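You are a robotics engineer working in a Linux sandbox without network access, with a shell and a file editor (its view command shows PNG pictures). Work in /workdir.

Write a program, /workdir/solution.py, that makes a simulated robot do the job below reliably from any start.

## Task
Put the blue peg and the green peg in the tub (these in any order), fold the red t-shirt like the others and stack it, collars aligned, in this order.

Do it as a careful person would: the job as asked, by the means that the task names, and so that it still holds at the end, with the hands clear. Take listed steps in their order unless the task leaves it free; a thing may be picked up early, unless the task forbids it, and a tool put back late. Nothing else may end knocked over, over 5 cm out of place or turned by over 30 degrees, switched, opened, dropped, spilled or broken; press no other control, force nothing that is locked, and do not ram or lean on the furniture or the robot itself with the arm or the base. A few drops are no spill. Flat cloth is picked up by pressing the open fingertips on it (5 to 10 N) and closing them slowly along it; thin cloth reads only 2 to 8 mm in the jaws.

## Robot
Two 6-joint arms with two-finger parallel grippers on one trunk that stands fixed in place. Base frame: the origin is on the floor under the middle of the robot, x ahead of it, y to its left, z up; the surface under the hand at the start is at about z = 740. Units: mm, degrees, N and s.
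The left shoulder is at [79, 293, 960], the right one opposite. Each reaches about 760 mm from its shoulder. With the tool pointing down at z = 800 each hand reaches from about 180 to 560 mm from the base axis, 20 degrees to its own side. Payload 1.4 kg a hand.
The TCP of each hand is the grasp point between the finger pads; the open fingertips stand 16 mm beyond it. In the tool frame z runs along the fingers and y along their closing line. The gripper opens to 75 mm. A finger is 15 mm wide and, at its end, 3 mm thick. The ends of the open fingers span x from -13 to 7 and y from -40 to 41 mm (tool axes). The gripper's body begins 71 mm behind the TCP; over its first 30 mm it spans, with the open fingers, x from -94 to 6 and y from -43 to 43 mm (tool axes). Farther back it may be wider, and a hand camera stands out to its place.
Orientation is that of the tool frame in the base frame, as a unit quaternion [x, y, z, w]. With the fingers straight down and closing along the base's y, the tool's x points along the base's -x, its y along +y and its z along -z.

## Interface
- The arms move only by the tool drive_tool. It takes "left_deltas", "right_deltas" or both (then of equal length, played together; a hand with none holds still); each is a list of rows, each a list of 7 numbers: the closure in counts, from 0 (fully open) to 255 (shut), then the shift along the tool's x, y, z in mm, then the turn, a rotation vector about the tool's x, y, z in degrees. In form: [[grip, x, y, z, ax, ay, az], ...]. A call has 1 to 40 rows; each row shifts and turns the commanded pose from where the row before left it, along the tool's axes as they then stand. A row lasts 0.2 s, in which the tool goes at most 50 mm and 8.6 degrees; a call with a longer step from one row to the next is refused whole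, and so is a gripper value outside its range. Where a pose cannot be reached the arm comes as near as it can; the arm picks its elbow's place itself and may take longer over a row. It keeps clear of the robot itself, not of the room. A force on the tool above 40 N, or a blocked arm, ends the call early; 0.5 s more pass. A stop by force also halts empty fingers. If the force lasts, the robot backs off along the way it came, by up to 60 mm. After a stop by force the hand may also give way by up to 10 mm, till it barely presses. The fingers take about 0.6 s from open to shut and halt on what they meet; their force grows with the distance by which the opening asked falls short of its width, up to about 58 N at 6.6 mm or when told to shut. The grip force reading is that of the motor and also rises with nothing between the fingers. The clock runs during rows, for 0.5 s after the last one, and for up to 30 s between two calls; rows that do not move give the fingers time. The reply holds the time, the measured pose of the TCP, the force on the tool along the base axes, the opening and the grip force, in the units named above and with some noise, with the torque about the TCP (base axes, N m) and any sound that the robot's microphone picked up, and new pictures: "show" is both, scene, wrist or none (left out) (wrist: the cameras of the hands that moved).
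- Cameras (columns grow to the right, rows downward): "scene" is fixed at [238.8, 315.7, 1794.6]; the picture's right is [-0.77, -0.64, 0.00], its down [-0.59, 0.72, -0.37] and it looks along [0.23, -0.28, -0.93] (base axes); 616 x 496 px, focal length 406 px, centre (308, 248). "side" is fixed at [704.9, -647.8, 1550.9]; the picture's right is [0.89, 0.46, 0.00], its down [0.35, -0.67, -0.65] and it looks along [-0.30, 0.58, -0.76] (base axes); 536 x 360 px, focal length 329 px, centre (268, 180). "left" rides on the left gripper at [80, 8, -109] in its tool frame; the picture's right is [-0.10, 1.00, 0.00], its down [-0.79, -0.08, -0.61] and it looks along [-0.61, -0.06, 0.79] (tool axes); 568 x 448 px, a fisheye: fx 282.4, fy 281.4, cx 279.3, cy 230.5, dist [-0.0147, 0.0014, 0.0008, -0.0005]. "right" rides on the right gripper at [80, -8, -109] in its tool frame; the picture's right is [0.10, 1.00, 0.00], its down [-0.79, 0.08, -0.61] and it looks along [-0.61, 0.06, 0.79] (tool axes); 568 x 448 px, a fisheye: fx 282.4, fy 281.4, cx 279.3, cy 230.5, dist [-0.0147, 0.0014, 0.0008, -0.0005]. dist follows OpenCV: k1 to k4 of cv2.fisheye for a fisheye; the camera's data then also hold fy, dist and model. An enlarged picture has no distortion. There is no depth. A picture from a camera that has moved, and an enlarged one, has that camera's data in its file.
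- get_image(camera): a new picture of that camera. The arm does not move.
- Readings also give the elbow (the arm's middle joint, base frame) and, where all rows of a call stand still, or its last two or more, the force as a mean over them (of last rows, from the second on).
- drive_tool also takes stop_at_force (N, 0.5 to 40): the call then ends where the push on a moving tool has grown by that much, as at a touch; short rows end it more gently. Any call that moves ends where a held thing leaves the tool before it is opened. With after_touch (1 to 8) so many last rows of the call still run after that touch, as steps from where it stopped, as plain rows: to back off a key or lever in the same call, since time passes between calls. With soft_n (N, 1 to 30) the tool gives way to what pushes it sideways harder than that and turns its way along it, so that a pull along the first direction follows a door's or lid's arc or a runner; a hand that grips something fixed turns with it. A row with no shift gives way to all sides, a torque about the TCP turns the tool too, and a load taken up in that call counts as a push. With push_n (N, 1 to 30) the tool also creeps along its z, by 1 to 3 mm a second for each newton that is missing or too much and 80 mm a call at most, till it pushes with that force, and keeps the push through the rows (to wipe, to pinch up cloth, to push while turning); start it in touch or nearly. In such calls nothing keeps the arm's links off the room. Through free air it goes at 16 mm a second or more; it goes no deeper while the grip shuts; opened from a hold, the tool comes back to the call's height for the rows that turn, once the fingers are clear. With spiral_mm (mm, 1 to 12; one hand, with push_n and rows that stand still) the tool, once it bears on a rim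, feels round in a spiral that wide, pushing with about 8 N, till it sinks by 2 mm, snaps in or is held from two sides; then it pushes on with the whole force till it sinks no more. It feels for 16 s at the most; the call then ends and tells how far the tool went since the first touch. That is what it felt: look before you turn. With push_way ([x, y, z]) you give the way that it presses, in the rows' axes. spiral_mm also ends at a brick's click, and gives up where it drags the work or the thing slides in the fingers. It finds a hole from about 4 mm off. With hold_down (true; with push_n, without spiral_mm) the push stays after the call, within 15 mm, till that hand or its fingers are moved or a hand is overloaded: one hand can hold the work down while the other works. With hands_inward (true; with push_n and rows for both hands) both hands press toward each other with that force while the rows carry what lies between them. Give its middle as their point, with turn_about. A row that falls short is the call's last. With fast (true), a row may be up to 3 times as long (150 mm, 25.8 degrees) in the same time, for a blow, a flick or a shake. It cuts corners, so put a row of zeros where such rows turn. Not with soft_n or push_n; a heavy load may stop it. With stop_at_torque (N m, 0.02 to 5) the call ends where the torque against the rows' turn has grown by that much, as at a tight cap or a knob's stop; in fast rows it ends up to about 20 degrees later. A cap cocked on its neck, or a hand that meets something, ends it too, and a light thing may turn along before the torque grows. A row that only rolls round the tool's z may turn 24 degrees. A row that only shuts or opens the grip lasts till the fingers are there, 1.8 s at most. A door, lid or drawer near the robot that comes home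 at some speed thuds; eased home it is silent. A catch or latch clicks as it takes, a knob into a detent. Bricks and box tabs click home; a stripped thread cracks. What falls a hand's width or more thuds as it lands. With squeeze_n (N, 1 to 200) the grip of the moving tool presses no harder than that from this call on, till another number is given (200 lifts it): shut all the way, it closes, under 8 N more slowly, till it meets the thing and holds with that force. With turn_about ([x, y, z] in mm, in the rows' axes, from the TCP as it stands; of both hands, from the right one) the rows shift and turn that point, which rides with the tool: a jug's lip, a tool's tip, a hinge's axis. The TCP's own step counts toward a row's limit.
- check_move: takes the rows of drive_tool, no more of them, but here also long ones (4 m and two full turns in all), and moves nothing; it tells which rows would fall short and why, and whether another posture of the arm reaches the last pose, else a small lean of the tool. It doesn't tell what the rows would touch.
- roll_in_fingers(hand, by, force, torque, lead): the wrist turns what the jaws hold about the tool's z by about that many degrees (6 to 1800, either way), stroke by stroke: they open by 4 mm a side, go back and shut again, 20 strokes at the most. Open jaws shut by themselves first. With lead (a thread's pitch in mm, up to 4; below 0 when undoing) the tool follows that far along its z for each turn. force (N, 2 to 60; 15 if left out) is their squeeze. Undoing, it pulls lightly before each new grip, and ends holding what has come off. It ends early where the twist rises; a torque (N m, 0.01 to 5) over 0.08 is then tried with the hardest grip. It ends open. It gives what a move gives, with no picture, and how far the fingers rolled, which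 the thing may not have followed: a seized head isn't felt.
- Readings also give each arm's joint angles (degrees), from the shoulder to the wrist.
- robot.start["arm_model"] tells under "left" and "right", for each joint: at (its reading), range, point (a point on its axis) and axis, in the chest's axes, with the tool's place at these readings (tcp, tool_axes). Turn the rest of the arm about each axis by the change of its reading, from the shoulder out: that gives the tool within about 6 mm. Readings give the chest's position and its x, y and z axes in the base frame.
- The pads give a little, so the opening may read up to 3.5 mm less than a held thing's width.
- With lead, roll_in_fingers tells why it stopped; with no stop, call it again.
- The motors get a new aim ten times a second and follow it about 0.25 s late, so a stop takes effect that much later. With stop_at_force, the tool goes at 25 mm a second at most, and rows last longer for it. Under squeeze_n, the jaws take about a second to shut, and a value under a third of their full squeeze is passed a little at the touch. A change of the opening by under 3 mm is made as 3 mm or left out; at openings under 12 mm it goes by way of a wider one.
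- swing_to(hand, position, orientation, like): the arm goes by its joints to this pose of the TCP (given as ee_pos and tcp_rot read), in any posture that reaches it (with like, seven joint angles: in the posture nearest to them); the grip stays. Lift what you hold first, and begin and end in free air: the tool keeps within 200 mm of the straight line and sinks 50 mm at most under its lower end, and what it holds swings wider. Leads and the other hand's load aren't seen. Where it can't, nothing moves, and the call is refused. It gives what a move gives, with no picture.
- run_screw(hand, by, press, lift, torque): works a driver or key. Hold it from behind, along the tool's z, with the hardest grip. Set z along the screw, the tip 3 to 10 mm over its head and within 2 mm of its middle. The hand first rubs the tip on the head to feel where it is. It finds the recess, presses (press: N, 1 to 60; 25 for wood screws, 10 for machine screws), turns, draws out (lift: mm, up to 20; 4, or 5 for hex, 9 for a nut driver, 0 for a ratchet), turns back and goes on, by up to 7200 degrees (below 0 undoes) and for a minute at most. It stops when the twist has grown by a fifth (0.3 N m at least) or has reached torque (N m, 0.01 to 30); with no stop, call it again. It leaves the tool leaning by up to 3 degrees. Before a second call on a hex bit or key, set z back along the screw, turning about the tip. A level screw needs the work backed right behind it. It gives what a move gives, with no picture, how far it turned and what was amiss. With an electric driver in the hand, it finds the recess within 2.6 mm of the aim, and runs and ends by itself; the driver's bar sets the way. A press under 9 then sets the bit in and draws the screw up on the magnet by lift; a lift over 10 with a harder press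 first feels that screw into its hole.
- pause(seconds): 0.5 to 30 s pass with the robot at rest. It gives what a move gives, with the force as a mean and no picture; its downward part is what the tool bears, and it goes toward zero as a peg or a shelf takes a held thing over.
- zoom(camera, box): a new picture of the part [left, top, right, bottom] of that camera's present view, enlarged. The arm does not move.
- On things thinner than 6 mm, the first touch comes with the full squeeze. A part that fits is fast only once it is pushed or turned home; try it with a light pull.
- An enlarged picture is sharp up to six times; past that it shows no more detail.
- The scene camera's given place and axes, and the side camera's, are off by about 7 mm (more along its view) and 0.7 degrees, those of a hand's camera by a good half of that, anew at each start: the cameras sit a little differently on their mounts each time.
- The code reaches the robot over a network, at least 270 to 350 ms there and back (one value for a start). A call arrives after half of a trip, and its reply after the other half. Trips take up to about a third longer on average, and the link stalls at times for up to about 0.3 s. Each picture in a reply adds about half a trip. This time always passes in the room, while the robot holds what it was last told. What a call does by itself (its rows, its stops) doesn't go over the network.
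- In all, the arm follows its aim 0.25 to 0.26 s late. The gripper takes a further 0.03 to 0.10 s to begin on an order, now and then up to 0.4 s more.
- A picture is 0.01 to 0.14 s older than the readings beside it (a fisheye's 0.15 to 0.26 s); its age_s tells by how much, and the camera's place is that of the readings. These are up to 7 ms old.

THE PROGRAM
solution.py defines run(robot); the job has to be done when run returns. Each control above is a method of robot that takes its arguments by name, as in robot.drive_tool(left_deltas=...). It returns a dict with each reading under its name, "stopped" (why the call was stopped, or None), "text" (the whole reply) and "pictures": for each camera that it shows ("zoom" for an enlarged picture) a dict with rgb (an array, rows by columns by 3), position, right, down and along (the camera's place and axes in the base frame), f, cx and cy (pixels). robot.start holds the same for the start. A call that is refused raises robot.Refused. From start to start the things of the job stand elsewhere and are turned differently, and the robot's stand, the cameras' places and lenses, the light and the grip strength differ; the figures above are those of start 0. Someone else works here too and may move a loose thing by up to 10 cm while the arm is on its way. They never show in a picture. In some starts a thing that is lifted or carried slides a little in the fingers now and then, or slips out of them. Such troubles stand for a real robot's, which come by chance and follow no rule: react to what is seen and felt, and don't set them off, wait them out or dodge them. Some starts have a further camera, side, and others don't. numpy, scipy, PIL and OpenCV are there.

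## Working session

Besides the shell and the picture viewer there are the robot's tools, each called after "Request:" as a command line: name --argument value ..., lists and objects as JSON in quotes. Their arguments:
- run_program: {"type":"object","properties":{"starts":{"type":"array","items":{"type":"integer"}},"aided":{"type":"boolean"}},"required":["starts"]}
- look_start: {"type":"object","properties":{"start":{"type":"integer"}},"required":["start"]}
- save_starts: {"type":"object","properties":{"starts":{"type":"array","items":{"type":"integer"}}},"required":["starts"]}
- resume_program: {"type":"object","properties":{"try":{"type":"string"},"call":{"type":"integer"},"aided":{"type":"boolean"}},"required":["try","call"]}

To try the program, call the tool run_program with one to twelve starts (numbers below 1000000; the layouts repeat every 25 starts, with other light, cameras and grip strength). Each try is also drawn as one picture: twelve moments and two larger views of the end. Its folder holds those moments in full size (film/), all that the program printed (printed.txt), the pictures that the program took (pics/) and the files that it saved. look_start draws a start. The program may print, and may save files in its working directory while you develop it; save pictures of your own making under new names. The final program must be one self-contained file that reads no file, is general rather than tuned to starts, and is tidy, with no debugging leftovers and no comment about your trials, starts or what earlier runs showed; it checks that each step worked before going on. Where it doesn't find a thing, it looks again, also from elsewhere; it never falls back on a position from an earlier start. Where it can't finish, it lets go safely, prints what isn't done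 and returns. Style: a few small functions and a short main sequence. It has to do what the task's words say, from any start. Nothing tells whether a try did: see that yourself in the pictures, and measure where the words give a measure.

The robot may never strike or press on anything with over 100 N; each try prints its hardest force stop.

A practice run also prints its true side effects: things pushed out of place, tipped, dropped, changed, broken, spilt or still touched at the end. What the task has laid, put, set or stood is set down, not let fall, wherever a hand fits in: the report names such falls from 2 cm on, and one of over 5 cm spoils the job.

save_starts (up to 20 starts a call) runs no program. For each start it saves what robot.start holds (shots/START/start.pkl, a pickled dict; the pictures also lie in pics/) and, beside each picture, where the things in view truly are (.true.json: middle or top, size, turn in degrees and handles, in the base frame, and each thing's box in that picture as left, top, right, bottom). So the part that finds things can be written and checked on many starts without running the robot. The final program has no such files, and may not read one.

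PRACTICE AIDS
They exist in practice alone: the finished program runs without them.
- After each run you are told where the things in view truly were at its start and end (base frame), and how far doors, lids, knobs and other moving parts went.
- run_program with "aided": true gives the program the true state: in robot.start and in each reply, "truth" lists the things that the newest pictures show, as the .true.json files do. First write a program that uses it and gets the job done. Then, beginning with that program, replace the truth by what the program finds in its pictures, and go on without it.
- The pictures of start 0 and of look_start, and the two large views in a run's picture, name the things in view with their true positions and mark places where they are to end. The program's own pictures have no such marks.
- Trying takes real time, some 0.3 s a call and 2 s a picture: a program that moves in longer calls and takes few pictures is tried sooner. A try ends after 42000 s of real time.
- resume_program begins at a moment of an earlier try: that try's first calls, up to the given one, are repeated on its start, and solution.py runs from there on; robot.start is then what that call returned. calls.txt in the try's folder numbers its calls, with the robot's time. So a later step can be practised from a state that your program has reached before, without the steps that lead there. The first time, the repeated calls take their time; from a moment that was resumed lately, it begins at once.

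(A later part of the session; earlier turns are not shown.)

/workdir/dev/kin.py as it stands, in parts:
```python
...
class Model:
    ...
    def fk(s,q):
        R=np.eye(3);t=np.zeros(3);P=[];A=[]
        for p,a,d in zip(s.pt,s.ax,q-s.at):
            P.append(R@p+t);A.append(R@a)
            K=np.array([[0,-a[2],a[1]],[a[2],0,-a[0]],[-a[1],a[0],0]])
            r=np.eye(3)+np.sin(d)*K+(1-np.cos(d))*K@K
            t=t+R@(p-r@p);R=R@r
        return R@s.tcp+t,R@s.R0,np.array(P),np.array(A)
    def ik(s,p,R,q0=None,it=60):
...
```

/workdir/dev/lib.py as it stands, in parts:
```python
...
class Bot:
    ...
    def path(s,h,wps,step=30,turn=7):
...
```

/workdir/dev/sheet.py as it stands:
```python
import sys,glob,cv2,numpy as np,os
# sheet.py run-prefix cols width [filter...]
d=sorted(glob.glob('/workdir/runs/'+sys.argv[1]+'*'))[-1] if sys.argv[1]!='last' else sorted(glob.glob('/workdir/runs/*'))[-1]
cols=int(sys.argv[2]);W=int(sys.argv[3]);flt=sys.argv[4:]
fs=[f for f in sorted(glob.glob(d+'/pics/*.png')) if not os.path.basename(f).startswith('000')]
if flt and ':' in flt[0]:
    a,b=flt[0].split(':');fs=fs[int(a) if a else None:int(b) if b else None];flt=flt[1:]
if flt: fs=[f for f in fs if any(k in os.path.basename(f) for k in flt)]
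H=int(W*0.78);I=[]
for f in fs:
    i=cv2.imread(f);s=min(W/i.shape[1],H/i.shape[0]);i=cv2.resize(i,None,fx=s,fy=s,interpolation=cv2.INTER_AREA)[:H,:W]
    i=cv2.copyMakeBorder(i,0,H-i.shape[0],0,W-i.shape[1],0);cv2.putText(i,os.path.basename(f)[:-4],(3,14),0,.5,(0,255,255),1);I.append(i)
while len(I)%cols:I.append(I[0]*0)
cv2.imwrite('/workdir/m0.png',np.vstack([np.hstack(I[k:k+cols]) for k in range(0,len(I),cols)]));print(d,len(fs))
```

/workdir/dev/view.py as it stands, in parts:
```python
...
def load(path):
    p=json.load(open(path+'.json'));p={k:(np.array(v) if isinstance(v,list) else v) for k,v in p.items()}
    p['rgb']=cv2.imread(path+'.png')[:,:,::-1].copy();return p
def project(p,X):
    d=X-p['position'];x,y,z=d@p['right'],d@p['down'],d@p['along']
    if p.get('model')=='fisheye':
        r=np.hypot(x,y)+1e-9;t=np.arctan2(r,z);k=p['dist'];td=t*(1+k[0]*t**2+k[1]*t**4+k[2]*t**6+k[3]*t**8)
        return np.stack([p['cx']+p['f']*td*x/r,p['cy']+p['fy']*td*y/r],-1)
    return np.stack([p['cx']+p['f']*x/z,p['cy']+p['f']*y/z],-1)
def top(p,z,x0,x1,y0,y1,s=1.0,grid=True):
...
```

```bash
cd /workdir/dev; cat > a1.py <<'E'
import pickle
from kin import *
np.set_printoptions(precision=2,suppress=True,linewidth=170)
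for s in (0,2,12):
    D=pickle.load(open(f'../runs/004_start{s}/cal.pkl','rb'))
    for h in ('left','right'):
        M=Model(D['start']['arm_model'][h],np.array(D['start']['chest position']))
        qp=None;E=[];fk=[]
        for hh,tag,cmd,r in D['rec']:
            if hh!=h: continue
            qm=np.radians(np.array(r[h+'_joint angles'])[J])
            qc,e=M.ik(*cmd,qm)
            x,R,_,_=M.fk(qm); fk.append(x-r[h+'_ee_pos'])
            qm2,_=M.ik(np.array(r[h+'_ee_pos']),Rot.from_quat(r[h+'_tcp_rot']).as_matrix(),qm)
            if qp is not None:
                E.append(np.r_[np.degrees(qc-qp),np.degrees(qm2-qc)])
                if s==0 and h=='left' and len(E)<17: print(tag,np.degrees(qc-qp).round(1),np.degrees(qm2-qc))
            qp=qc
        E=np.array(E)
        print(s,h,'fk err',np.abs(fk).max(0))
        print('  lag+',[np.median(E[E[:,j]>3,6+j]).round(2) for j in range(6)])
        print('  lag-',[np.median(E[E[:,j]<-3,6+j]).round(2) for j in range(6)])
E
python3 a1.py | sed 's/np.float64//g'; python3 sheet.py 004_start2 4 400 left
```

```text
over [-2.5  4.9  1.7 -6.6 -0.  27.5] [ 0.36 -1.2  -0.65  1.63  0.13 -1.61]
down [ 0.   2.5  5.4 -7.9  0.   0. ] [ 0.3  -1.29 -0.77  2.07  0.11 -0.8 ]
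up [-0.  -2.5 -5.4  7.9 -0.   0. ] [ 0.22  1.04  1.18 -2.32  0.12 -0.77]
over [ 32.8  17.6 -13.1 -35.3   9.1  -9.8] [ 0.23 -1.54  1.16  2.19 -1.32  1.91]
down [-0.   3.5  3.2 -6.6 -0.  -0. ] [ 0.17 -1.28 -0.45  1.92 -0.93  1.04]
up [-0.  -3.5 -3.2  6.6 -0.  -0. ] [ 0.14  1.91  1.31 -1.94 -1.09  0.89]
over [ 12.2   6.5 -11.    3.    7.8   9.8] [ 0.29 -2.02  0.95 -2.05 -1.64 -1.38]
down [ 0.   3.1  3.4 -6.5  0.   0. ] [ 0.41 -1.19 -1.38  2.63 -0.75 -0.56]
up [-0.  -3.1 -3.4  6.5 -0.  -0. ] [ 0.28  1.51  0.97 -1.68 -0.68 -0.6 ]
over [ 32.2  -0.7  -0.4   3.4 -16.  -23.1] [ 0.31 -2.94  2.62 -3.49  1.34  1.59]
down [ 0.   2.9  3.8 -6.7  0.   0. ] [ 0.39 -2.15  0.66  1.29  1.15  1.1 ]
up [ 0.  -2.9 -3.8  6.7  0.  -0. ] [ 0.3   0.6   2.95 -3.11  0.96  0.93]
over [-15.9 -23.2  37.6   5.7   0.1   4.2] [ 0.51  2.77 -1.31 -1.33  0.55 -0.55]
down [-0.   4.2  3.3 -7.5 -0.  -0. ] [ 0.34 -1.13 -1.39  2.38  0.54 -0.47]
up [-0.  -4.2 -3.3  7.5 -0.  -0. ] [ 0.19  2.38  0.55 -1.57  0.44 -0.55]
over [  6.2 -12.7  20.5   2.1  -1.  -33.7] [-0.43  1.59 -0.38 -1.11  0.45  2.07]
0 left fk err [0.54 0.45 0.65]
  lag+ [(0.26), (-1.32), (-0.45), (-1.97), (-1.48), (-1.38)]
  lag- [(0.14), (1.78), (0.97), (1.8), (1.34), (1.91)]
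0 right fk err [0.59 0.49 0.79]
  lag+ [(0.24), (-1.55), (-0.82), (-1.68), (-1.56), (-1.55)]
  lag- [(0.16), (1.56), (1.54), (1.89), (1.21), (1.39)]
2 left fk err [0.5  0.54 0.61]
  lag+ [(-0.04), (-1.6), (-0.62), (-1.95), (-1.88), (-1.41)]
  lag- [(0.22), (1.67), (1.56), (1.95), (1.5), (1.64)]
2 right fk err [0.52 0.56 0.7 ]
  lag+ [(-0.02), (-1.51), (-0.59), (-1.6), (-1.58), (-1.24)]
  lag- [(0.25), (1.76), (1.22), (1.83), (0.99), (1.33)]
12 left fk err [0.53 0.65 0.62]
  lag+ [(0.04), (-1.54), (-0.69), (-1.77), (-1.54), (-1.47)]
  lag- [(0.31), (1.51), (1.25), (1.8), (1.26), (1.68)]
12 right fk err [0.49 0.65 0.83]
  lag+ [(0.01), (-1.55), (-0.74), (-1.59), (-1.57), (-1.61)]
  lag- [(0.01), (1.56), (1.35), (1.82), (0.75), (1.44)]
/workdir/runs/004_start2 8
```

View /workdir/m0.png

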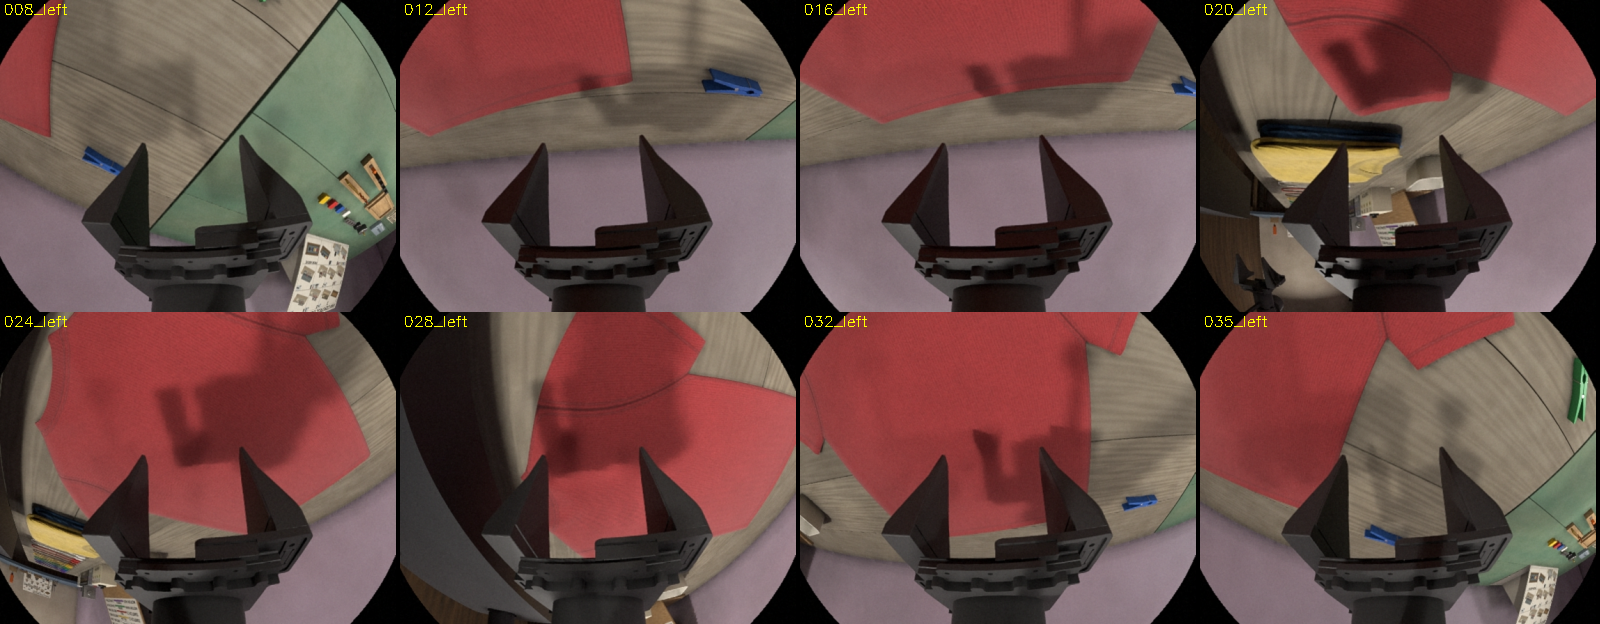

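```bash
cd /workdir/dev; cat > a2.py <<'E'
import pickle,sys,time
from kin import *
from view import *
from scipy.optimize import least_squares
from scipy.ndimage import map_coordinates
np.set_printoptions(precision=1,suppress=True,linewidth=170)
def rays(p,uv):
    a=(uv[:,0]-p['cx'])/p['f'];b=(uv[:,1]-p['cy'])/p.get('fy',p['f'])
    if p.get('model')=='fisheye':
        td=np.hypot(a,b)+1e-9;t=td.copy();k=p['dist']
        for _ in range(5): t=td/(1+k[0]*t**2+k[1]*t**4+k[2]*t**6+k[3]*t**8)
        d=np.c_[np.sin(t)*a/td,np.sin(t)*b/td,np.cos(t)]
    else: d=np.c_[a,b,np.ones(len(a))]
    return d@np.array([p['right'],p['down'],p['along']])
def hit(o,d,z): return o+d*((z-o[2])/d[:,2])[:,None]
def red(rgb):
    f=cv2.GaussianBlur(rgb.astype(np.float32),(0,0),0.8)+4
    return (f[...,0]-f[...,1])/(f[...,0]+f[...,1])
def outline(p):
    m=(red(p['rgb'])>0.25).astype(np.uint8)
    return max(cv2.findContours(m,cv2.RETR_EXTERNAL,cv2.CHAIN_APPROX_NONE)[0],key=cv2.contourArea)[:,0].astype(float)
def sdf(poly):
    m=np.zeros((1000,1400),np.uint8);cv2.fillPoly(m,[np.int32(np.c_[poly[:,1]+700,poly[:,0]]*16)],1,shift=4)
    return cv2.distanceTransform(1-m,cv2.DIST_L2,5)-cv2.distanceTransform(m,cv2.DIST_L2,5)
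if __name__=='__main__':
  for s in (0,2,12):
    D=pickle.load(open(f'../runs/004_start{s}/cal.pkl','rb'))
    p=D['shots'][1];c=outline(p);P=hit(p['position'],rays(p,c),743)[:,:2]
    T=np.array(next(t for t in D['truth'] if t['name']=='red t-shirt')['own_corners'])[:,:2]
    ctr=P.mean(0);tc=T.mean(0);u=T[:2].mean(0)-T[2:].mean(0);u/=np.linalg.norm(u);v=np.array([-u[1],u[0]])
    C=np.array([P[np.argmax(P@d)] for d in (u+v,u-v,-v,v)])
    print('corner err',(C-T).tolist().__repr__()[:0],(C-T).ravel())
    A=cv2.estimateAffinePartial2D(C[:2].astype(np.float32),T[:2].astype(np.float32))[0]
    P=P+(T[:2]-C[:2]).mean(0); 
    a=np.arctan2(*(T[0]-T[1])[::-1])-np.arctan2(*(C[0]-C[1])[::-1]);Rz=np.array([[np.cos(a),-np.sin(a)],[np.sin(a),np.cos(a)]]);m=T[:2].mean(0);P=(P-m)@Rz.T+m
    S=sdf(P)
    for h in ('left','right'):
      M=Model(D['start']['arm_model'][h],np.array(D['start']['chest position']))
      for hh,tag,cmd,r in [(h,'start',None,D['start'])]+D['rec']:
        if hh!=h or h not in r['pictures']: continue
        w=r['pictures'][h];tcp=np.array(r[h+'_ee_pos']);R=Rot.from_quat(r[h+'_tcp_rot']).as_matrix()
        uv=outline(w);g=cv2.GaussianBlur(w['rgb'],(0,0),1).astype(int)
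        dark=cv2.dilate(((g.max(2)<62)|((g.max(2)<90)&(np.abs(g[...,0]-g[...,2])<8))).astype(np.uint8),np.ones((7,7)))
        ui=uv.astype(int);ok=(dark[ui[:,1],ui[:,0]]==0)&(ui.min(1)>3)&(ui[:,0]<564)
        d=rays(w,uv[ok]);d=d[d[:,2]<-0.1]
        if len(d)<100: continue
        def res(x):
            Rr=Rot.from_rotvec(np.radians(x[3:])).as_matrix();o=tcp+x[:3]+Rr@(w['position']-tcp);dd=d@Rr.T
            X=hit(o,dd,743);dist=np.linalg.norm(X-o,axis=1)
            e=map_coordinates(S,[X[:,0],X[:,1]+700],order=1,mode='nearest')
            return np.r_[e/(0.7+dist/280/np.abs(dd[:,2]))/3,x[:3]/10,x[3:]/4]
        x=np.zeros(6)
        for fs in (3,0.5): o=least_squares(res,x,loss='cauchy',f_scale=fs,diff_step=None,x_scale=[3,3,3,1,1,1]);x=o.x
        sd=np.sqrt(np.diag(np.linalg.inv(o.jac.T@o.jac)))
        print(s,h,tcp,'dp',x[:3],'rot(tool)',R.T@x[3:],'n',len(d),'med',np.median(np.abs(o.fun[:-6])).round(2),'sd',sd)
E
python3 a2.py
```

```text
corner err  [-16.6  12.8 -18.1  20.6  -1.5  12.2  -2.3  19.4]
0 left [353.  184.7 951.4] dp [ 4.   0.1 -0.7] rot(tool) [-0.4  4.3  2. ] n 805 med 0.15 sd [0.4 0.2 0.2 0.1 0.1 0.1]
0 left [418.  378.4 861.9] dp [  0.  -22.2   1.8] rot(tool) [0.  2.9 1.7] n 397 med 0.17 sd [0.3 0.8 0.4 0.3 0.2 0.2]
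0 left [587.5 145.4 801.3] dp [-0.6  1.5  0.2] rot(tool) [1.3 1.2 2.9] n 493 med 0.16 sd [0.2 0.2 0.2 0.1 0.1 0.2]
0 left [577.5  34.6 805.1] dp [-0.7  5.   4.2] rot(tool) [-0.5  3.7  3.5] n 562 med 0.12 sd [0.3 0.7 0.3 0.1 0.1 0.2]
0 left [ 327.6 -198.4  805. ] dp [16.4 11.4 -1.7] rot(tool) [-0.   4.6  2.7] n 530 med 0.17 sd [0.3 0.5 0.3 0.3 0.1 0.2]
0 left [331.2  18.2 802.5] dp [ 6.6 15.5 -0.4] rot(tool) [1.  5.6 1.9] n 708 med 0.15 sd [0.3 0.4 0.2 0.1 0.1 0.1]
0 left [250.2  92.5 796.5] dp [7.6 0.3 0.4] rot(tool) [-1.2  5.9  0.6] n 658 med 0.3 sd [0.3 0.3 0.3 0.2 0.2 0.1]
0 left [420.6  61.6 801.8] dp [-0.1  0.   4.9] rot(tool) [-3.4  1.9  0.9] n 457 med 0.24 sd [0.3 0.3 0.3 0.1 0.2 0.1]
0 left [419.9 200.6 801.7] dp [-0.6 -2.3  5.1] rot(tool) [-3.4  4.7  2. ] n 486 med 0.14 sd [0.2 0.4 0.4 0.2 0.1 0.2]
0 right [ 317.  -107.2  950.7] dp [ 0.6 -0.5  0. ] rot(tool) [ 4.1  0.3 -1. ] n 829 med 0.19 sd [0.2 0.2 0.2 0.1 0.1 0.1]
0 right [ 416.7 -377.9  889.6] dp [0.2 1.9 0. ] rot(tool) [ 0.4  3.8 -1.7] n 350 med 0.16 sd [0.4 0.5 0.3 0.1 0.2 0.1]
0 right [ 591.1 -145.   805.8] dp [-0.1  2.1  0.1] rot(tool) [ 1.   1.4 -1.4] n 467 med 0.15 sd [0.3 0.2 0.2 0.1 0.2 0.2]
0 right [577.  -36.  805.8] dp [-6.1 -1.7  9.8] rot(tool) [ 1.9  0.7 -2.1] n 576 med 0.11 sd [0.7 0.4 0.3 0.1 0.1 0.2]
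0 right [329.2 202.  805. ] dp [12.2 -1.5  0.1] rot(tool) [ 3.9  3.9 -1.7] n 534 med 0.22 sd [0.3 0.3 0.2 0.3 0.1 0.2]
0 right [333.8 -19.9 803.6] dp [  4.5 -16.5   4.6] rot(tool) [ 1.9  3.3 -1.4] n 766 med 0.14 sd [0.2 0.4 0.2 0.1 0.1 0.1]
0 right [252.3 -92.  797.7] dp [ 13.  -15.2  12.2] rot(tool) [ 0.5  2.8 -1.4] n 813 med 0.16 sd [0.3 0.4 0.4 0.2 0.1 0.1]
0 right [419.6 -60.4 801.9] dp [ 1.6 -4.2 15.2] rot(tool) [ 2.8  0.6 -2. ] n 517 med 0.16 sd [0.3 0.6 0.4 0.1 0.1 0.1]
0 right [ 420.  -200.9  800.5] dp [0.2 0.9 5.8] rot(tool) [ 3.7  1.4 -2.1] n 468 med 0.14 sd [0.2 0.2 0.5 0.2 0.2 0.2]
corner err  [ -5.6 -12.5  -8.   -8.    2.6 -13.4   6.4   1.9]
2 left [246.4 480.8 983.9] dp [-0.4 21.4  0. ] rot(tool) [-0.8 -2.8  3.1] n 379 med 0.11 sd [0.4 1.3 0.3 0.1 0.2 0.1]
2 left [418.2 375.5 861.7] dp [ 0.1 -0.2 -0.1] rot(tool) [ 2.1 -2.6  2.6] n 259 med 0.11 sd [0.5 0.3 0.3 0.1 0.2 0.2]
2 left [589.1 146.2 804. ] dp [-1.7  3.2 17.1] rot(tool) [1.8 0.1 1.3] n 440 med 0.11 sd [0.5 0.3 0.4 0.1 0.3 0.2]
2 left [576.8  36.  804.9] dp [-0.2 -1.  21.4] rot(tool) [ 1.9 -0.2  1. ] n 550 med 0.17 sd [0.2 0.4 0.3 0.1 0.2 0.2]
2 left [ 330.9 -199.6  806.6] dp [-5.5 -2.  19. ] rot(tool) [ 0.8 -0.9  4.2] n 533 med 0.15 sd [0.3 0.4 0.3 0.2 0.1 0.2]
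2 left [331.9  21.3 803.5] dp [-6.6  6.  10.4] rot(tool) [ 0.3 -3.4  2.4] n 765 med 0.13 sd [0.3 0.3 0.2 0.1 0.1 0.1]
2 left [251.5  93.7 798.4] dp [ 0.8 -0.  12.9] rot(tool) [-1.9 -3.8  2.3] n 686 med 0.12 sd [0.2 0.2 0.4 0.1 0.1 0.1]
2 left [419.4  61.6 803.4] dp [-5.   0.7 14.1] rot(tool) [ 1.8 -3.9  2.5] n 610 med 0.17 sd [0.5 0.2 0.3 0.1 0.1 0.1]
2 left [419.1 202.9 801.3] dp [-8.8  1.1 11.1] rot(tool) [ 1.5 -1.8  2.7] n 495 med 0.11 sd [0.3 0.3 0.5 0.2 0.2 0.1]
2 right [319.9 -99.  952.5] dp [-0.1  0.   7.5] rot(tool) [-0.2 -0.9 -1.7] n 872 med 0.16 sd [0.2 0.2 0.5 0.1 0.1 0.1]
2 right [ 417.9 -376.4  890.9] dp [1.1 0.1 0.7] rot(tool) [-2.6  1.3 -1.7] n 321 med 0.14 sd [0.4 0.3 0.4 0.1 0.2 0.1]
2 right [ 589.  -147.1  804.4] dp [0.6 1.4 0.9] rot(tool) [-0.7 -9.6 -1. ] n 409 med 0.12 sd [0.3 0.2 0.3 0.1 0.3 0.2]
2 right [577.9 -35.9 804.7] dp [ 0.3 -0.4 18.2] rot(tool) [-2.4 -0.1 -2.9] n 545 med 0.15 sd [0.3 0.3 0.3 0.1 0.2 0.2]
2 right [330.4 199.7 805.4] dp [-2.1  0.  14.6] rot(tool) [ 0.7 -0.5 -2.8] n 565 med 0.14 sd [0.3 0.2 0.3 0.1 0.1 0.2]
2 right [332.2 -17.6 803.8] dp [-4.6 -2.7 12.2] rot(tool) [ 1.2  0.5 -1.8] n 645 med 0.18 sd [0.4 0.4 0.3 0.1 0.1 0.1]
2 right [251.1 -91.7 797.7] dp [-0.3 -2.9 15.5] rot(tool) [ 0.8 -0.2 -1.4] n 479 med 0.17 sd [0.2 0.3 0.6 0.1 0.1 0.1]
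2 right [419.9 -59.9 803.2] dp [-0.4 -0.1 15.6] rot(tool) [-0.5 -1.3 -2. ] n 537 med 0.16 sd [0.3 0.2 0.3 0.1 0.1 0.1]
2 right [ 421.7 -200.7  801.7] dp [-0.5  0.2 14. ] rot(tool) [ 0.4  0.4 -0.6] n 391 med 0.23 sd [0.2 0.2 0.4 0.2 0.1 0.2]
corner err  [-13.3  -5.4 -18.1   5.2  -1.1   1.9   3.3   5.6]
12 left [321.4 529.1 952.5] dp [ 0.3 -8.1  0. ] rot(tool) [2.9 1.6 1. ] n 324 med 0.11 sd [0.4 1.9 0.4 0.2 0.2 0.1]
12 left [418.2 378.1 859.7] dp [ 2.7 -0.6  0.6] rot(tool) [1.8 6.2 2.9] n 184 med 0.09 sd [1.4 0.8 0.8 0.1 0.3 0.3]
12 left [589.1 147.8 805.9] dp [-0.6 -2.2 -2. ] rot(tool) [0.6 3.9 1.5] n 359 med 0.09 sd [0.3 0.3 0.5 0.1 0.3 0.2]
12 left [577.3  34.8 805.1] dp [-1.2 -0.4 -0.1] rot(tool) [0.3 4.  2.1] n 473 med 0.13 sd [0.4 0.2 0.3 0.1 0.2 0.2]
12 left [ 328.4 -197.6  804.9] dp [ 3.9  1.1 -3. ] rot(tool) [-1.   1.4  1.2] n 585 med 0.12 sd [0.4 0.3 0.3 0.2 0.1 0.1]
12 left [328.8  18.9 801.8] dp [1.3 6.6 0.5] rot(tool) [0.6 2.5 1.7] n 745 med 0.15 sd [0.2 0.3 0.2 0.1 0.1 0.1]
12 left [251.1  92.1 798.5] dp [7.8 7.2 0.9] rot(tool) [1.1 1.2 1.6] n 621 med 0.14 sd [0.2 0.3 0.2 0.2 0.1 0.1]
12 left [421.   57.8 804.4] dp [0.1 2.5 1.7] rot(tool) [0.6 1.7 1.8] n 663 med 0.15 sd [0.2 0.2 0.3 0.1 0.1 0.1]
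12 left [422.7 201.3 800.1] dp [-1.1 -8.4  0.9] rot(tool) [-0.8  2.6  1.6] n 513 med 0.16 sd [0.2 0.3 0.2 0.2 0.2 0.1]
12 right [ 307.2 -128.7  950.8] dp [ 3.2 -0.1 -5.1] rot(tool) [ 0.3  0.4 -4.1] n 847 med 0.13 sd [0.3 0.2 0.3 0.1 0.1 0.1]
12 right [ 417.5 -377.9  890.6] dp [ 0.  11.9  1.6] rot(tool) [-0.9  0.3 -4.1] n 331 med 0.11 sd [0.4 0.8 0.5 0.2 0.2 0.2]
12 right [ 588.8 -146.9  807.4] dp [-0.4 -1.4  4.8] rot(tool) [-1.   1.  -4.2] n 498 med 0.11 sd [0.3 0.3 0.2 0.1 0.2 0.2]
12 right [577.9 -35.3 805. ] dp [-0.7  0.4  6.2] rot(tool) [ 0.6  0.4 -4.1] n 555 med 0.13 sd [0.2 0.2 0.2 0.1 0.1 0.2]
12 right [328.5 197.1 801.8] dp [  5.5 -15.1  -0.3] rot(tool) [-0.3 -0.6 -5.3] n 498 med 0.2 sd [0.4 0.2 0.2 0.2 0.2 0.2]
12 right [333.2 -19.3 804. ] dp [ 0.4 -6.4 -3.1] rot(tool) [ 0.7  1.1 -4.4] n 575 med 0.11 sd [0.2 0.5 0.3 0.1 0.1 0.1]
12 right [249.8 -92.5 798. ] dp [ 7.9 -5.7  0.6] rot(tool) [ 0.2 -0.1 -3.6] n 440 med 0.15 sd [0.3 0.4 0.3 0.2 0.1 0.2]
12 right [421.6 -60.6 803.6] dp [0.1 0.  6.3] rot(tool) [ 1.3  0.4 -4.1] n 641 med 0.15 sd [0.2 0.2 0.2 0.1 0.1 0.1]
12 right [ 421.6 -202.6  801. ] dp [-0.6  0.6  3.7] rot(tool) [ 1.1  2.1 -3.4] n 583 med 0.12 sd [0.2 0.2 0.2 0.1 0.1 0.1]
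```

```bash
cd /workdir/dev; cat > a3.py <<'E'
from a2 import *
def edge_pts(w):
    uv=outline(w);g=cv2.GaussianBlur(w['rgb'],(0,0),1).astype(int)
    Rm=red(w['rgb']);gy,gx=np.gradient(cv2.GaussianBlur(Rm,(0,0),1.5));ui=uv.astype(int)
    n=-np.c_[gx[ui[:,1],ui[:,0]],gy[ui[:,1],ui[:,0]]];n/=np.linalg.norm(n,axis=1)[:,None]+1e-9
    H,W=Rm.shape
    o=np.clip(uv+5*n,0,[W-1,H-1]).astype(int);c=g[o[:,1],o[:,0]]
    ok=(c[:,0]>1.06*c[:,2])&(c.max(1)>55)&(c[:,0]<1.5*c[:,1])&(ui.min(1)>5)&(ui[:,0]<W-6)&(ui[:,1]<H-6)
    return (uv+0.5*n)[ok]
if __name__=='__main__':
 for s in (0,2,12):
    D=pickle.load(open(f'../runs/004_start{s}/cal.pkl','rb'))
    p=D['shots'][1];m=np.zeros(p['rgb'].shape[:2],np.uint8);cv2.fillPoly(m,[outline(p).astype(np.int32)],1);m=np.pad(m,100)
    S=cv2.distanceTransform(1-m,cv2.DIST_L2,5)-cv2.distanceTransform(m,cv2.DIST_L2,5);S=cv2.GaussianBlur(S-0.5*np.sign(S),(0,0),1)
    k=1100/p['f']
    Ms={h:Model(D['start']['arm_model'][h],np.array(D['start']['chest position'])) for h in ('left','right')}
    V=[]
    for i,h in enumerate(Ms):
      for hh,tag,cmd,r in [(h,'start',None,D['start'])]+D['rec']:
        if hh!=h or h not in r['pictures']: continue
        w=r['pictures'][h];tcp=np.array(r[h+'_ee_pos']);R=Rot.from_quat(r[h+'_tcp_rot']).as_matrix()
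        d=rays(w,edge_pts(w));d=d[d[:,2]<-0.15]
        X=hit(w['position'],d,743);d=d[(X[:,0]>150)&(X[:,0]<750)&(np.abs(X[:,1])<400)][::3]
        q=np.radians(np.array(r[h+'_joint angles'])[J]);x,_,P,A=Ms[h].fk(q)
        Jm=np.vstack([np.cross(A,tcp-P).T,A.T])
        com=P[5]+R[:,2]*60
        tau=np.array([np.cross(com-P[j],[0,0,-1])@A[j] for j in range(6)])/300
        if len(d)>30: V.append((i,w,tcp,R,d,Jm,tau))
    def scene(x):
        Rr=Rot.from_rotvec(np.radians(x[3:6])).as_matrix()
        return dict(p,position=p['position']+x[:3],right=Rr@p['right'],down=Rr@p['down'],along=Rr@p['along'])
    for mode in ('joint','joint+cam','joint+cam+sag','joint+cam+sag+free'):
        n=6+36+6*len(V)
        sig=np.r_[5,5,8,.5,.5,.5,np.tile(np.r_[[1.5]*6,np.r_[3,3,3,.3,.3,.3]*('cam' in mode),np.ones(6)*('sag' in mode)],2),np.tile(np.r_[2,2,2,.7,.7,.7],len(V))*('free' in mode)]
        act=sig>0
        def err(x,vi):
            i,w,tcp,R,d,Jm,tau=V[vi];a=x[6+18*i:24+18*i];f=x[42+6*vi:48+6*vi]
            t=Jm@np.radians(a[:6]+a[12:]*tau)+np.r_[f[:3],np.radians(f[3:])]
            return t,a
        def res(y,split=False):
            x=np.zeros(n);x[act]=y*sig[act];sc=scene(x);out=[]
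            for vi,(i,w,tcp,R,d,Jm,tau) in enumerate(V):
                t,a=err(x,vi);Rr=Rot.from_rotvec(t[3:]).as_matrix();o=tcp+t[:3]+Rr@(w['position']+R@a[6:9]-tcp);dd=d@(Rr@Rot.from_rotvec(R@np.radians(a[9:12])).as_matrix()).T
                X=hit(o,dd,743);uv=project(sc,X)+100
                e=map_coordinates(S,[uv[:,1],uv[:,0]],order=1,mode='nearest')*k
                out.append(e if split else e/(1+np.linalg.norm(X-o,axis=1)/280/np.abs(dd[:,2])))
            if split: return out,x
            e=np.concatenate(out);e=np.sign(e)*np.sqrt(np.log1p((e/c)**2))*c
            return np.r_[e/3,y]
        y=np.zeros(act.sum())
        for c in (5,1.): o=least_squares(res,y,max_nfev=15,diff_step=None);y=o.x
        out,x=res(y,True)
        print(s,mode,'cost',o.cost.round(1),'med mm',np.array([np.median(np.abs(e)) for e in out]))
        sc=scene(x);P=hit(sc['position'],rays(sc,outline(p)),743)[:,:2]
        T=np.array(next(t for t in D['truth'] if t['name']=='red t-shirt')['own_corners'])[:,:2]
        C=np.array([P[np.argmax(P@d)] for d in ([1,1],[1,-1])]);print('   hem err',(C-T[:2]).ravel(),'scene',x[:6],'\n   L',x[6:24],'\n   R',x[24:42])
        if 'free' in mode:
            for vi in range(len(V)): t,a=err(x,vi);print('     ',V[vi][2],t[:3],np.degrees(V[vi][3].T@t[3:]),x[42+6*vi:48+6*vi])
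E
time python3 a3.py > a3.txt; head -36 a3.txt; grep -A1 "^[0-9]" a3.txt | tail -22
```

```text
0 joint cost 282.4 med mm [2.3 7.2 5.9 2.2 2.8 3.6 1.2 2.3 3.5 1.9 7.  9.5 0.9 1.5 6.1 4.9 3.1 6. ]
   hem err [-15.9   3.8 -16.5   8.7] scene [-0.5 -0.3  5.3 -0.4  0.1 -0. ] 
   L [-0.4 -0.9  0.   4.7 -0.3 -1.8  0.   0.   0.   0.   0.   0.   0.   0.   0.   0.   0.   0. ] 
   R [ 0.7 -1.1  0.   3.2  0.6 -1.   0.   0.   0.   0.   0.   0.   0.   0.   0.   0.   0.   0. ]
0 joint+cam cost 269.2 med mm [ 2.6  7.   6.   3.   3.   3.3  1.4  2.2  2.2  2.1  6.6 10.1  1.1  1.2  5.   1.7  3.5  5.8]
   hem err [-16.4   3.5 -17.    8.7] scene [-0.2  0.1  4.2 -0.5  0.1 -0. ] 
   L [-0.2 -0.9  0.7  3.8 -0.2 -1.6  1.   1.8 -2.9  0.   0.1  0.   0.   0.   0.   0.   0.   0. ] 
   R [ 0.7 -1.1  0.1  2.9  0.5 -0.9  2.1 -0.2 -1.8  0.4 -0.   0.   0.   0.   0.   0.   0.   0. ]
0 joint+cam+sag cost 250.5 med mm [1.8 7.4 5.6 2.6 1.7 3.1 1.2 1.7 1.7 2.3 6.3 8.8 0.9 1.1 4.9 3.3 2.1 4.9]
   hem err [-16.7   3.4 -17.3   8.1] scene [-0.9  0.1  6.  -0.5  0.1 -0. ] 
   L [-0.3 -0.3  1.   3.4 -0.5 -1.9  1.2  2.4 -3.7  0.   0.   0.1 -0.  -0.4 -0.  -0.5 -0.1 -0. ] 
   R [ 0.9 -0.   0.   2.8  0.6 -0.9  2.5 -0.4 -2.9  0.4  0.   0.  -0.  -0.6 -0.   0.2  0.1  0. ]
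0 joint+cam+sag+free cost 127.5 med mm [0.9 1.1 0.5 0.8 0.5 1.2 0.9 0.7 0.7 1.  0.8 0.7 0.9 1.3 0.5 1.1 0.9 0.5]
   hem err [-17.6   2.1 -17.9   6.9] scene [-1.  -0.2  5.1 -0.5  0.1 -0. ] 
   L [ 0.   0.   1.8  2.6 -0.2 -2.   0.6  1.3 -4.1  0.   0.2  0.  -0.  -0.7  0.  -0.   0.2 -0. ] 
   R [ 0.9 -0.   0.5  3.   0.6 -0.7  1.5  0.  -2.9  0.1 -0.  -0.  -0.  -0.6 -0.   0.2 -0.  -0. ]
      [353.  184.7 951.4] [-16.9   6.1  -2.5] [-0.5  3.7  2.1] [ 1.4 -1.  -1.2 -0.4  0.2 -0.1]
      [418.  378.4 861.9] [-19.4  -7.5   2. ] [0.4 4.2 2.3] [ 0.2 -2.8  1.2 -1.8 -0.3 -0.3]
      [587.5 145.4 801.3] [-15.2   5.7  -0.3] [0.  2.4 2.2] [ 1.5 -0.1  2.7 -0.7 -0.6 -0.1]
      [577.5  34.6 805.1] [-15.3   9.9   0.3] [-1.   3.3  3.2] [-1.   1.3  2.9  0.2  0.4 -0.2]
      [ 327.6 -198.4  805. ] [-5.9 15.9 -3.4] [0.3 3.3 2.6] [ 1.4  0.9 -1.3  0.1  0.1 -0.6]
      [331.2  18.2 802.5] [-15.   17.   -2.3] [-0.   3.9  2. ] [-1.3  1.8 -1.3  0.2  0.4  0.1]
      [250.2  92.5 796.5] [-9.4 16.8  2.6] [1.6 3.3 2. ] [ 3.2 -0.1  2.6  0.1 -0.2  0. ]
      [420.6  61.6 801.8] [-17.   11.    1.5] [-1.8  3.4  2. ] [-1.   0.9 -1.2  0.3  0.4  0.1]
      [419.9 200.6 801.7] [-21.2   4.6   0.7] [-3.1  2.7  2.4] [-0.2  0.5  0.2  0.2  0.6 -0.3]
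      [ 317.  -107.2  950.7] [-12.5  -5.9   0.8] [ 2.2  1.6 -1.3] [ 2.1  0.2 -2.6 -0.2 -0.5 -0.3]
      [ 416.7 -377.9  889.6] [-14.3   8.7   5.2] [ 1.7  2.9 -1.9] [-0.9  1.5  0.1  0.4  0.5  0.3]
      [ 591.1 -145.   805.8] [-14.5   5.6   1.3] [ 0.7  2.7 -1.8] [-1.1  3.2 -1.8  0.   0.6  0. ]
      [577.  -36.  805.8] [-13.3   0.    6.3] [ 0.7  1.9 -2.2] [-0.  -0.2  2.5  0.1 -0.   0.2]
      [329.2 202.  805. ] [-10.6  -6.2   4.9] [ 1.3  2.  -2.3] [ 0.7  1.2  0.9 -0.3 -1.3  0.1]
      [333.8 -19.9 803.6] [-13.8  -9.8   3.4] [ 1.6  3.4 -1.2] [-1.3 -2.4 -0.2 -1.1  0.1 -0.7]
      [252.3 -92.  797.7] [-7.5 -9.7  7.3] [ 0.4  2.6 -1.5] [ 2.8 -0.2  3.3 -0.  -1.2 -0.1]
      [419.6 -60.4 801.9] [-13.4  -3.4  10.4] [ 1.6  1.1 -1.9] [ 0.5 -0.3  3.6  0.2 -0.8  0.2]
      [ 420.  -200.9  800.5] [-18.    3.1   3.4] [ 3.1  2.2 -2.1] [-2.9  2.1 -0.9  0.   1.1  0.5]
2 joint cost 176.3 med mm [7.3 1.4 3.5 1.9 1.3 3.8 1.4 3.5 2.1 4.  4.9 0.6 1.1 3.7 5.4 5.1 1.5 1.4]
   hem err [ 3.4 -6.8 -1.3 -5.4] scene [ 0.   0.2  0.3  0.2 -0.4 -0.1] 
   hem err [ 3.4 -6.8 -1.3 -5.4] scene [ 0.   0.2  0.3  0.2 -0.4 -0.1] 
--
2 joint+cam cost 164.9 med mm [6.4 0.9 3.2 1.6 2.  3.6 0.5 4.  2.  4.1 5.6 0.7 1.7 3.9 3.9 2.4 0.9 1.5]
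   hem err [ 3.5 -7.7 -1.  -6.2] scene [ 0.9 -0.   0.3  0.2 -0.4 -0.1] 
--
2 joint+cam+sag cost 153.7 med mm [6.6 1.  3.2 1.4 1.8 3.5 0.8 3.4 2.2 4.2 5.8 0.7 1.  3.5 2.6 1.8 1.1 1.1]
   hem err [ 3.7 -7.5 -1.2 -6.2] scene [ 0.7  0.2  0.7  0.2 -0.4 -0.1] 
--
2 joint+cam+sag+free cost 70.9 med mm [4.7 0.6 0.5 0.5 1.1 1.1 0.4 0.6 0.4 0.8 0.8 0.3 0.5 0.6 0.9 0.8 0.8 0.3]
   hem err [ 4.8 -9.8 -0.3 -8.2] scene [ 1.1  0.  -0.1  0.1 -0.4 -0.2] 
--
12 joint cost 218.0 med mm [ 2.8 11.4  0.6  1.9  2.5  2.2  3.7  0.6  2.5  3.1  8.6  1.2  2.7  4.2  2.6 13.1  2.7  6.9]
   hem err [-13.4  -5.1 -17.7   4.6] scene [-0.4 -0.1  3.9  0.   0.1  0.1] 
--
12 joint+cam cost 189.6 med mm [ 1.4  8.7  0.7  0.6  3.2  1.4  1.1  0.4  0.5  3.   8.2  0.9  4.1  2.1  2.3 12.5  2.6  7.8]
   hem err [-15.4  -5.  -20.    5.3] scene [-0.2  0.2  2.  -0.   0.1  0. ] 
--
12 joint+cam+sag cost 175.5 med mm [ 1.6  8.7  0.5  0.9  3.1  1.2  1.   0.4  0.6  3.5  6.3  1.3  1.9  3.8  2.1 14.4  2.1  6.3]
   hem err [-14.6  -5.4 -19.    3.8] scene [-0.9  0.1  6.1 -0.   0.1  0.1] 
--
12 joint+cam+sag+free cost 98.4 med mm [0.9 0.8 0.3 0.3 0.6 0.4 0.5 0.4 0.4 0.8 0.6 0.4 0.3 0.5 0.7 1.5 0.8 0.6]
   hem err [-11.7  -7.4 -15.7   1.4] scene [-0.4 -0.1  5.7 -0.1  0.   0.1] 
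real	0m39.983s
user	1m8.919s
sys	0m0.217s
```

```bash
cd /workdir/dev; cat > a4.py <<'E'
import pickle
from kin import *
np.set_printoptions(precision=2,suppress=True,linewidth=170)
for s in (0,2,12):
    D=pickle.load(open(f'../runs/004_start{s}/cal.pkl','rb'))
    for h in ('left','right'):
        M=Model(D['start']['arm_model'][h],np.array(D['start']['chest position']))
        X=[];Y=[]
        for hh,tag,cmd,r in D['rec']:
            if hh!=h or tag=='over': continue
            qm=np.radians(np.array(r[h+'_joint angles'])[J])
            qc,e=M.ik(*cmd,qm); qm,_=M.ik(np.array(r[h+'_ee_pos']),Rot.from_quat(r[h+'_tcp_rot']).as_matrix(),qm)
            x,R,P,A=M.fk(qm)
            Y.append(np.cross(A,x-P)@np.array(r[h+'_wrist_force'])/1000+A@np.array(r[h+'_ft_torque']));X.append(qm-qc)
        X=np.array(X);Y=np.array(Y)
        print(s,h,np.array([np.polyfit(X[:,j],Y[:,j],1)[0] for j in range(6)]),np.array([np.corrcoef(X[:,j],Y[:,j])[0,1] for j in range(6)]),Y.std(0))
E
python3 a4.py
python3 - <<'E'
import sys;sys.path.insert(0,'/workdir/dev')
from view import *
import pickle
D=pickle.load(open('/workdir/runs/004_start12/cal.pkl','rb'))
a=D['shots'][0];b=D['shots'][2]
ims=[top(p,z,-150,350,-600,600,2.4) for z in (800,860,900) for p in (a,b)]
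cv2.imwrite('/workdir/m0.png',np.vstack([np.hstack(ims[i:i+2]) for i in (0,2,4)]))
print(a['position'],b['position'])
E
```

```text
0 left [22.96 22.69 24.57  2.32  1.82  3.66] [0.38 0.8  0.73 0.19 0.18 0.82] [0.23 0.75 0.66 0.43 0.12 0.08]
0 right [35.42 30.92 37.72 -3.34  4.17  4.03] [ 0.65  0.81  0.81 -0.18  0.45  0.82] [0.22 0.94 0.92 0.57 0.11 0.07]
2 left [37.35 32.78 36.83 -1.5   3.47  3.27] [ 0.68  0.87  0.82 -0.13  0.51  0.88] [0.2  0.97 0.84 0.41 0.12 0.07]
2 right [46.16 21.93 27.17  1.82  5.71  2.37] [0.49 0.79 0.7  0.14 0.59 0.73] [0.31 0.73 0.65 0.38 0.12 0.05]
12 left [-1.76 28.25 31.3  -2.09  4.17  4.07] [-0.03  0.83  0.73 -0.15  0.33  0.83] [0.24 0.84 0.82 0.45 0.14 0.07]
12 right [14.01 29.48 33.51 -1.68  3.95  3.44] [ 0.14  0.85  0.69 -0.1   0.43  0.83] [0.23 0.85 0.85 0.49 0.1  0.07]
[ 140.   135.9 1863.4] [ 428.1  823.9 1997.4]
```

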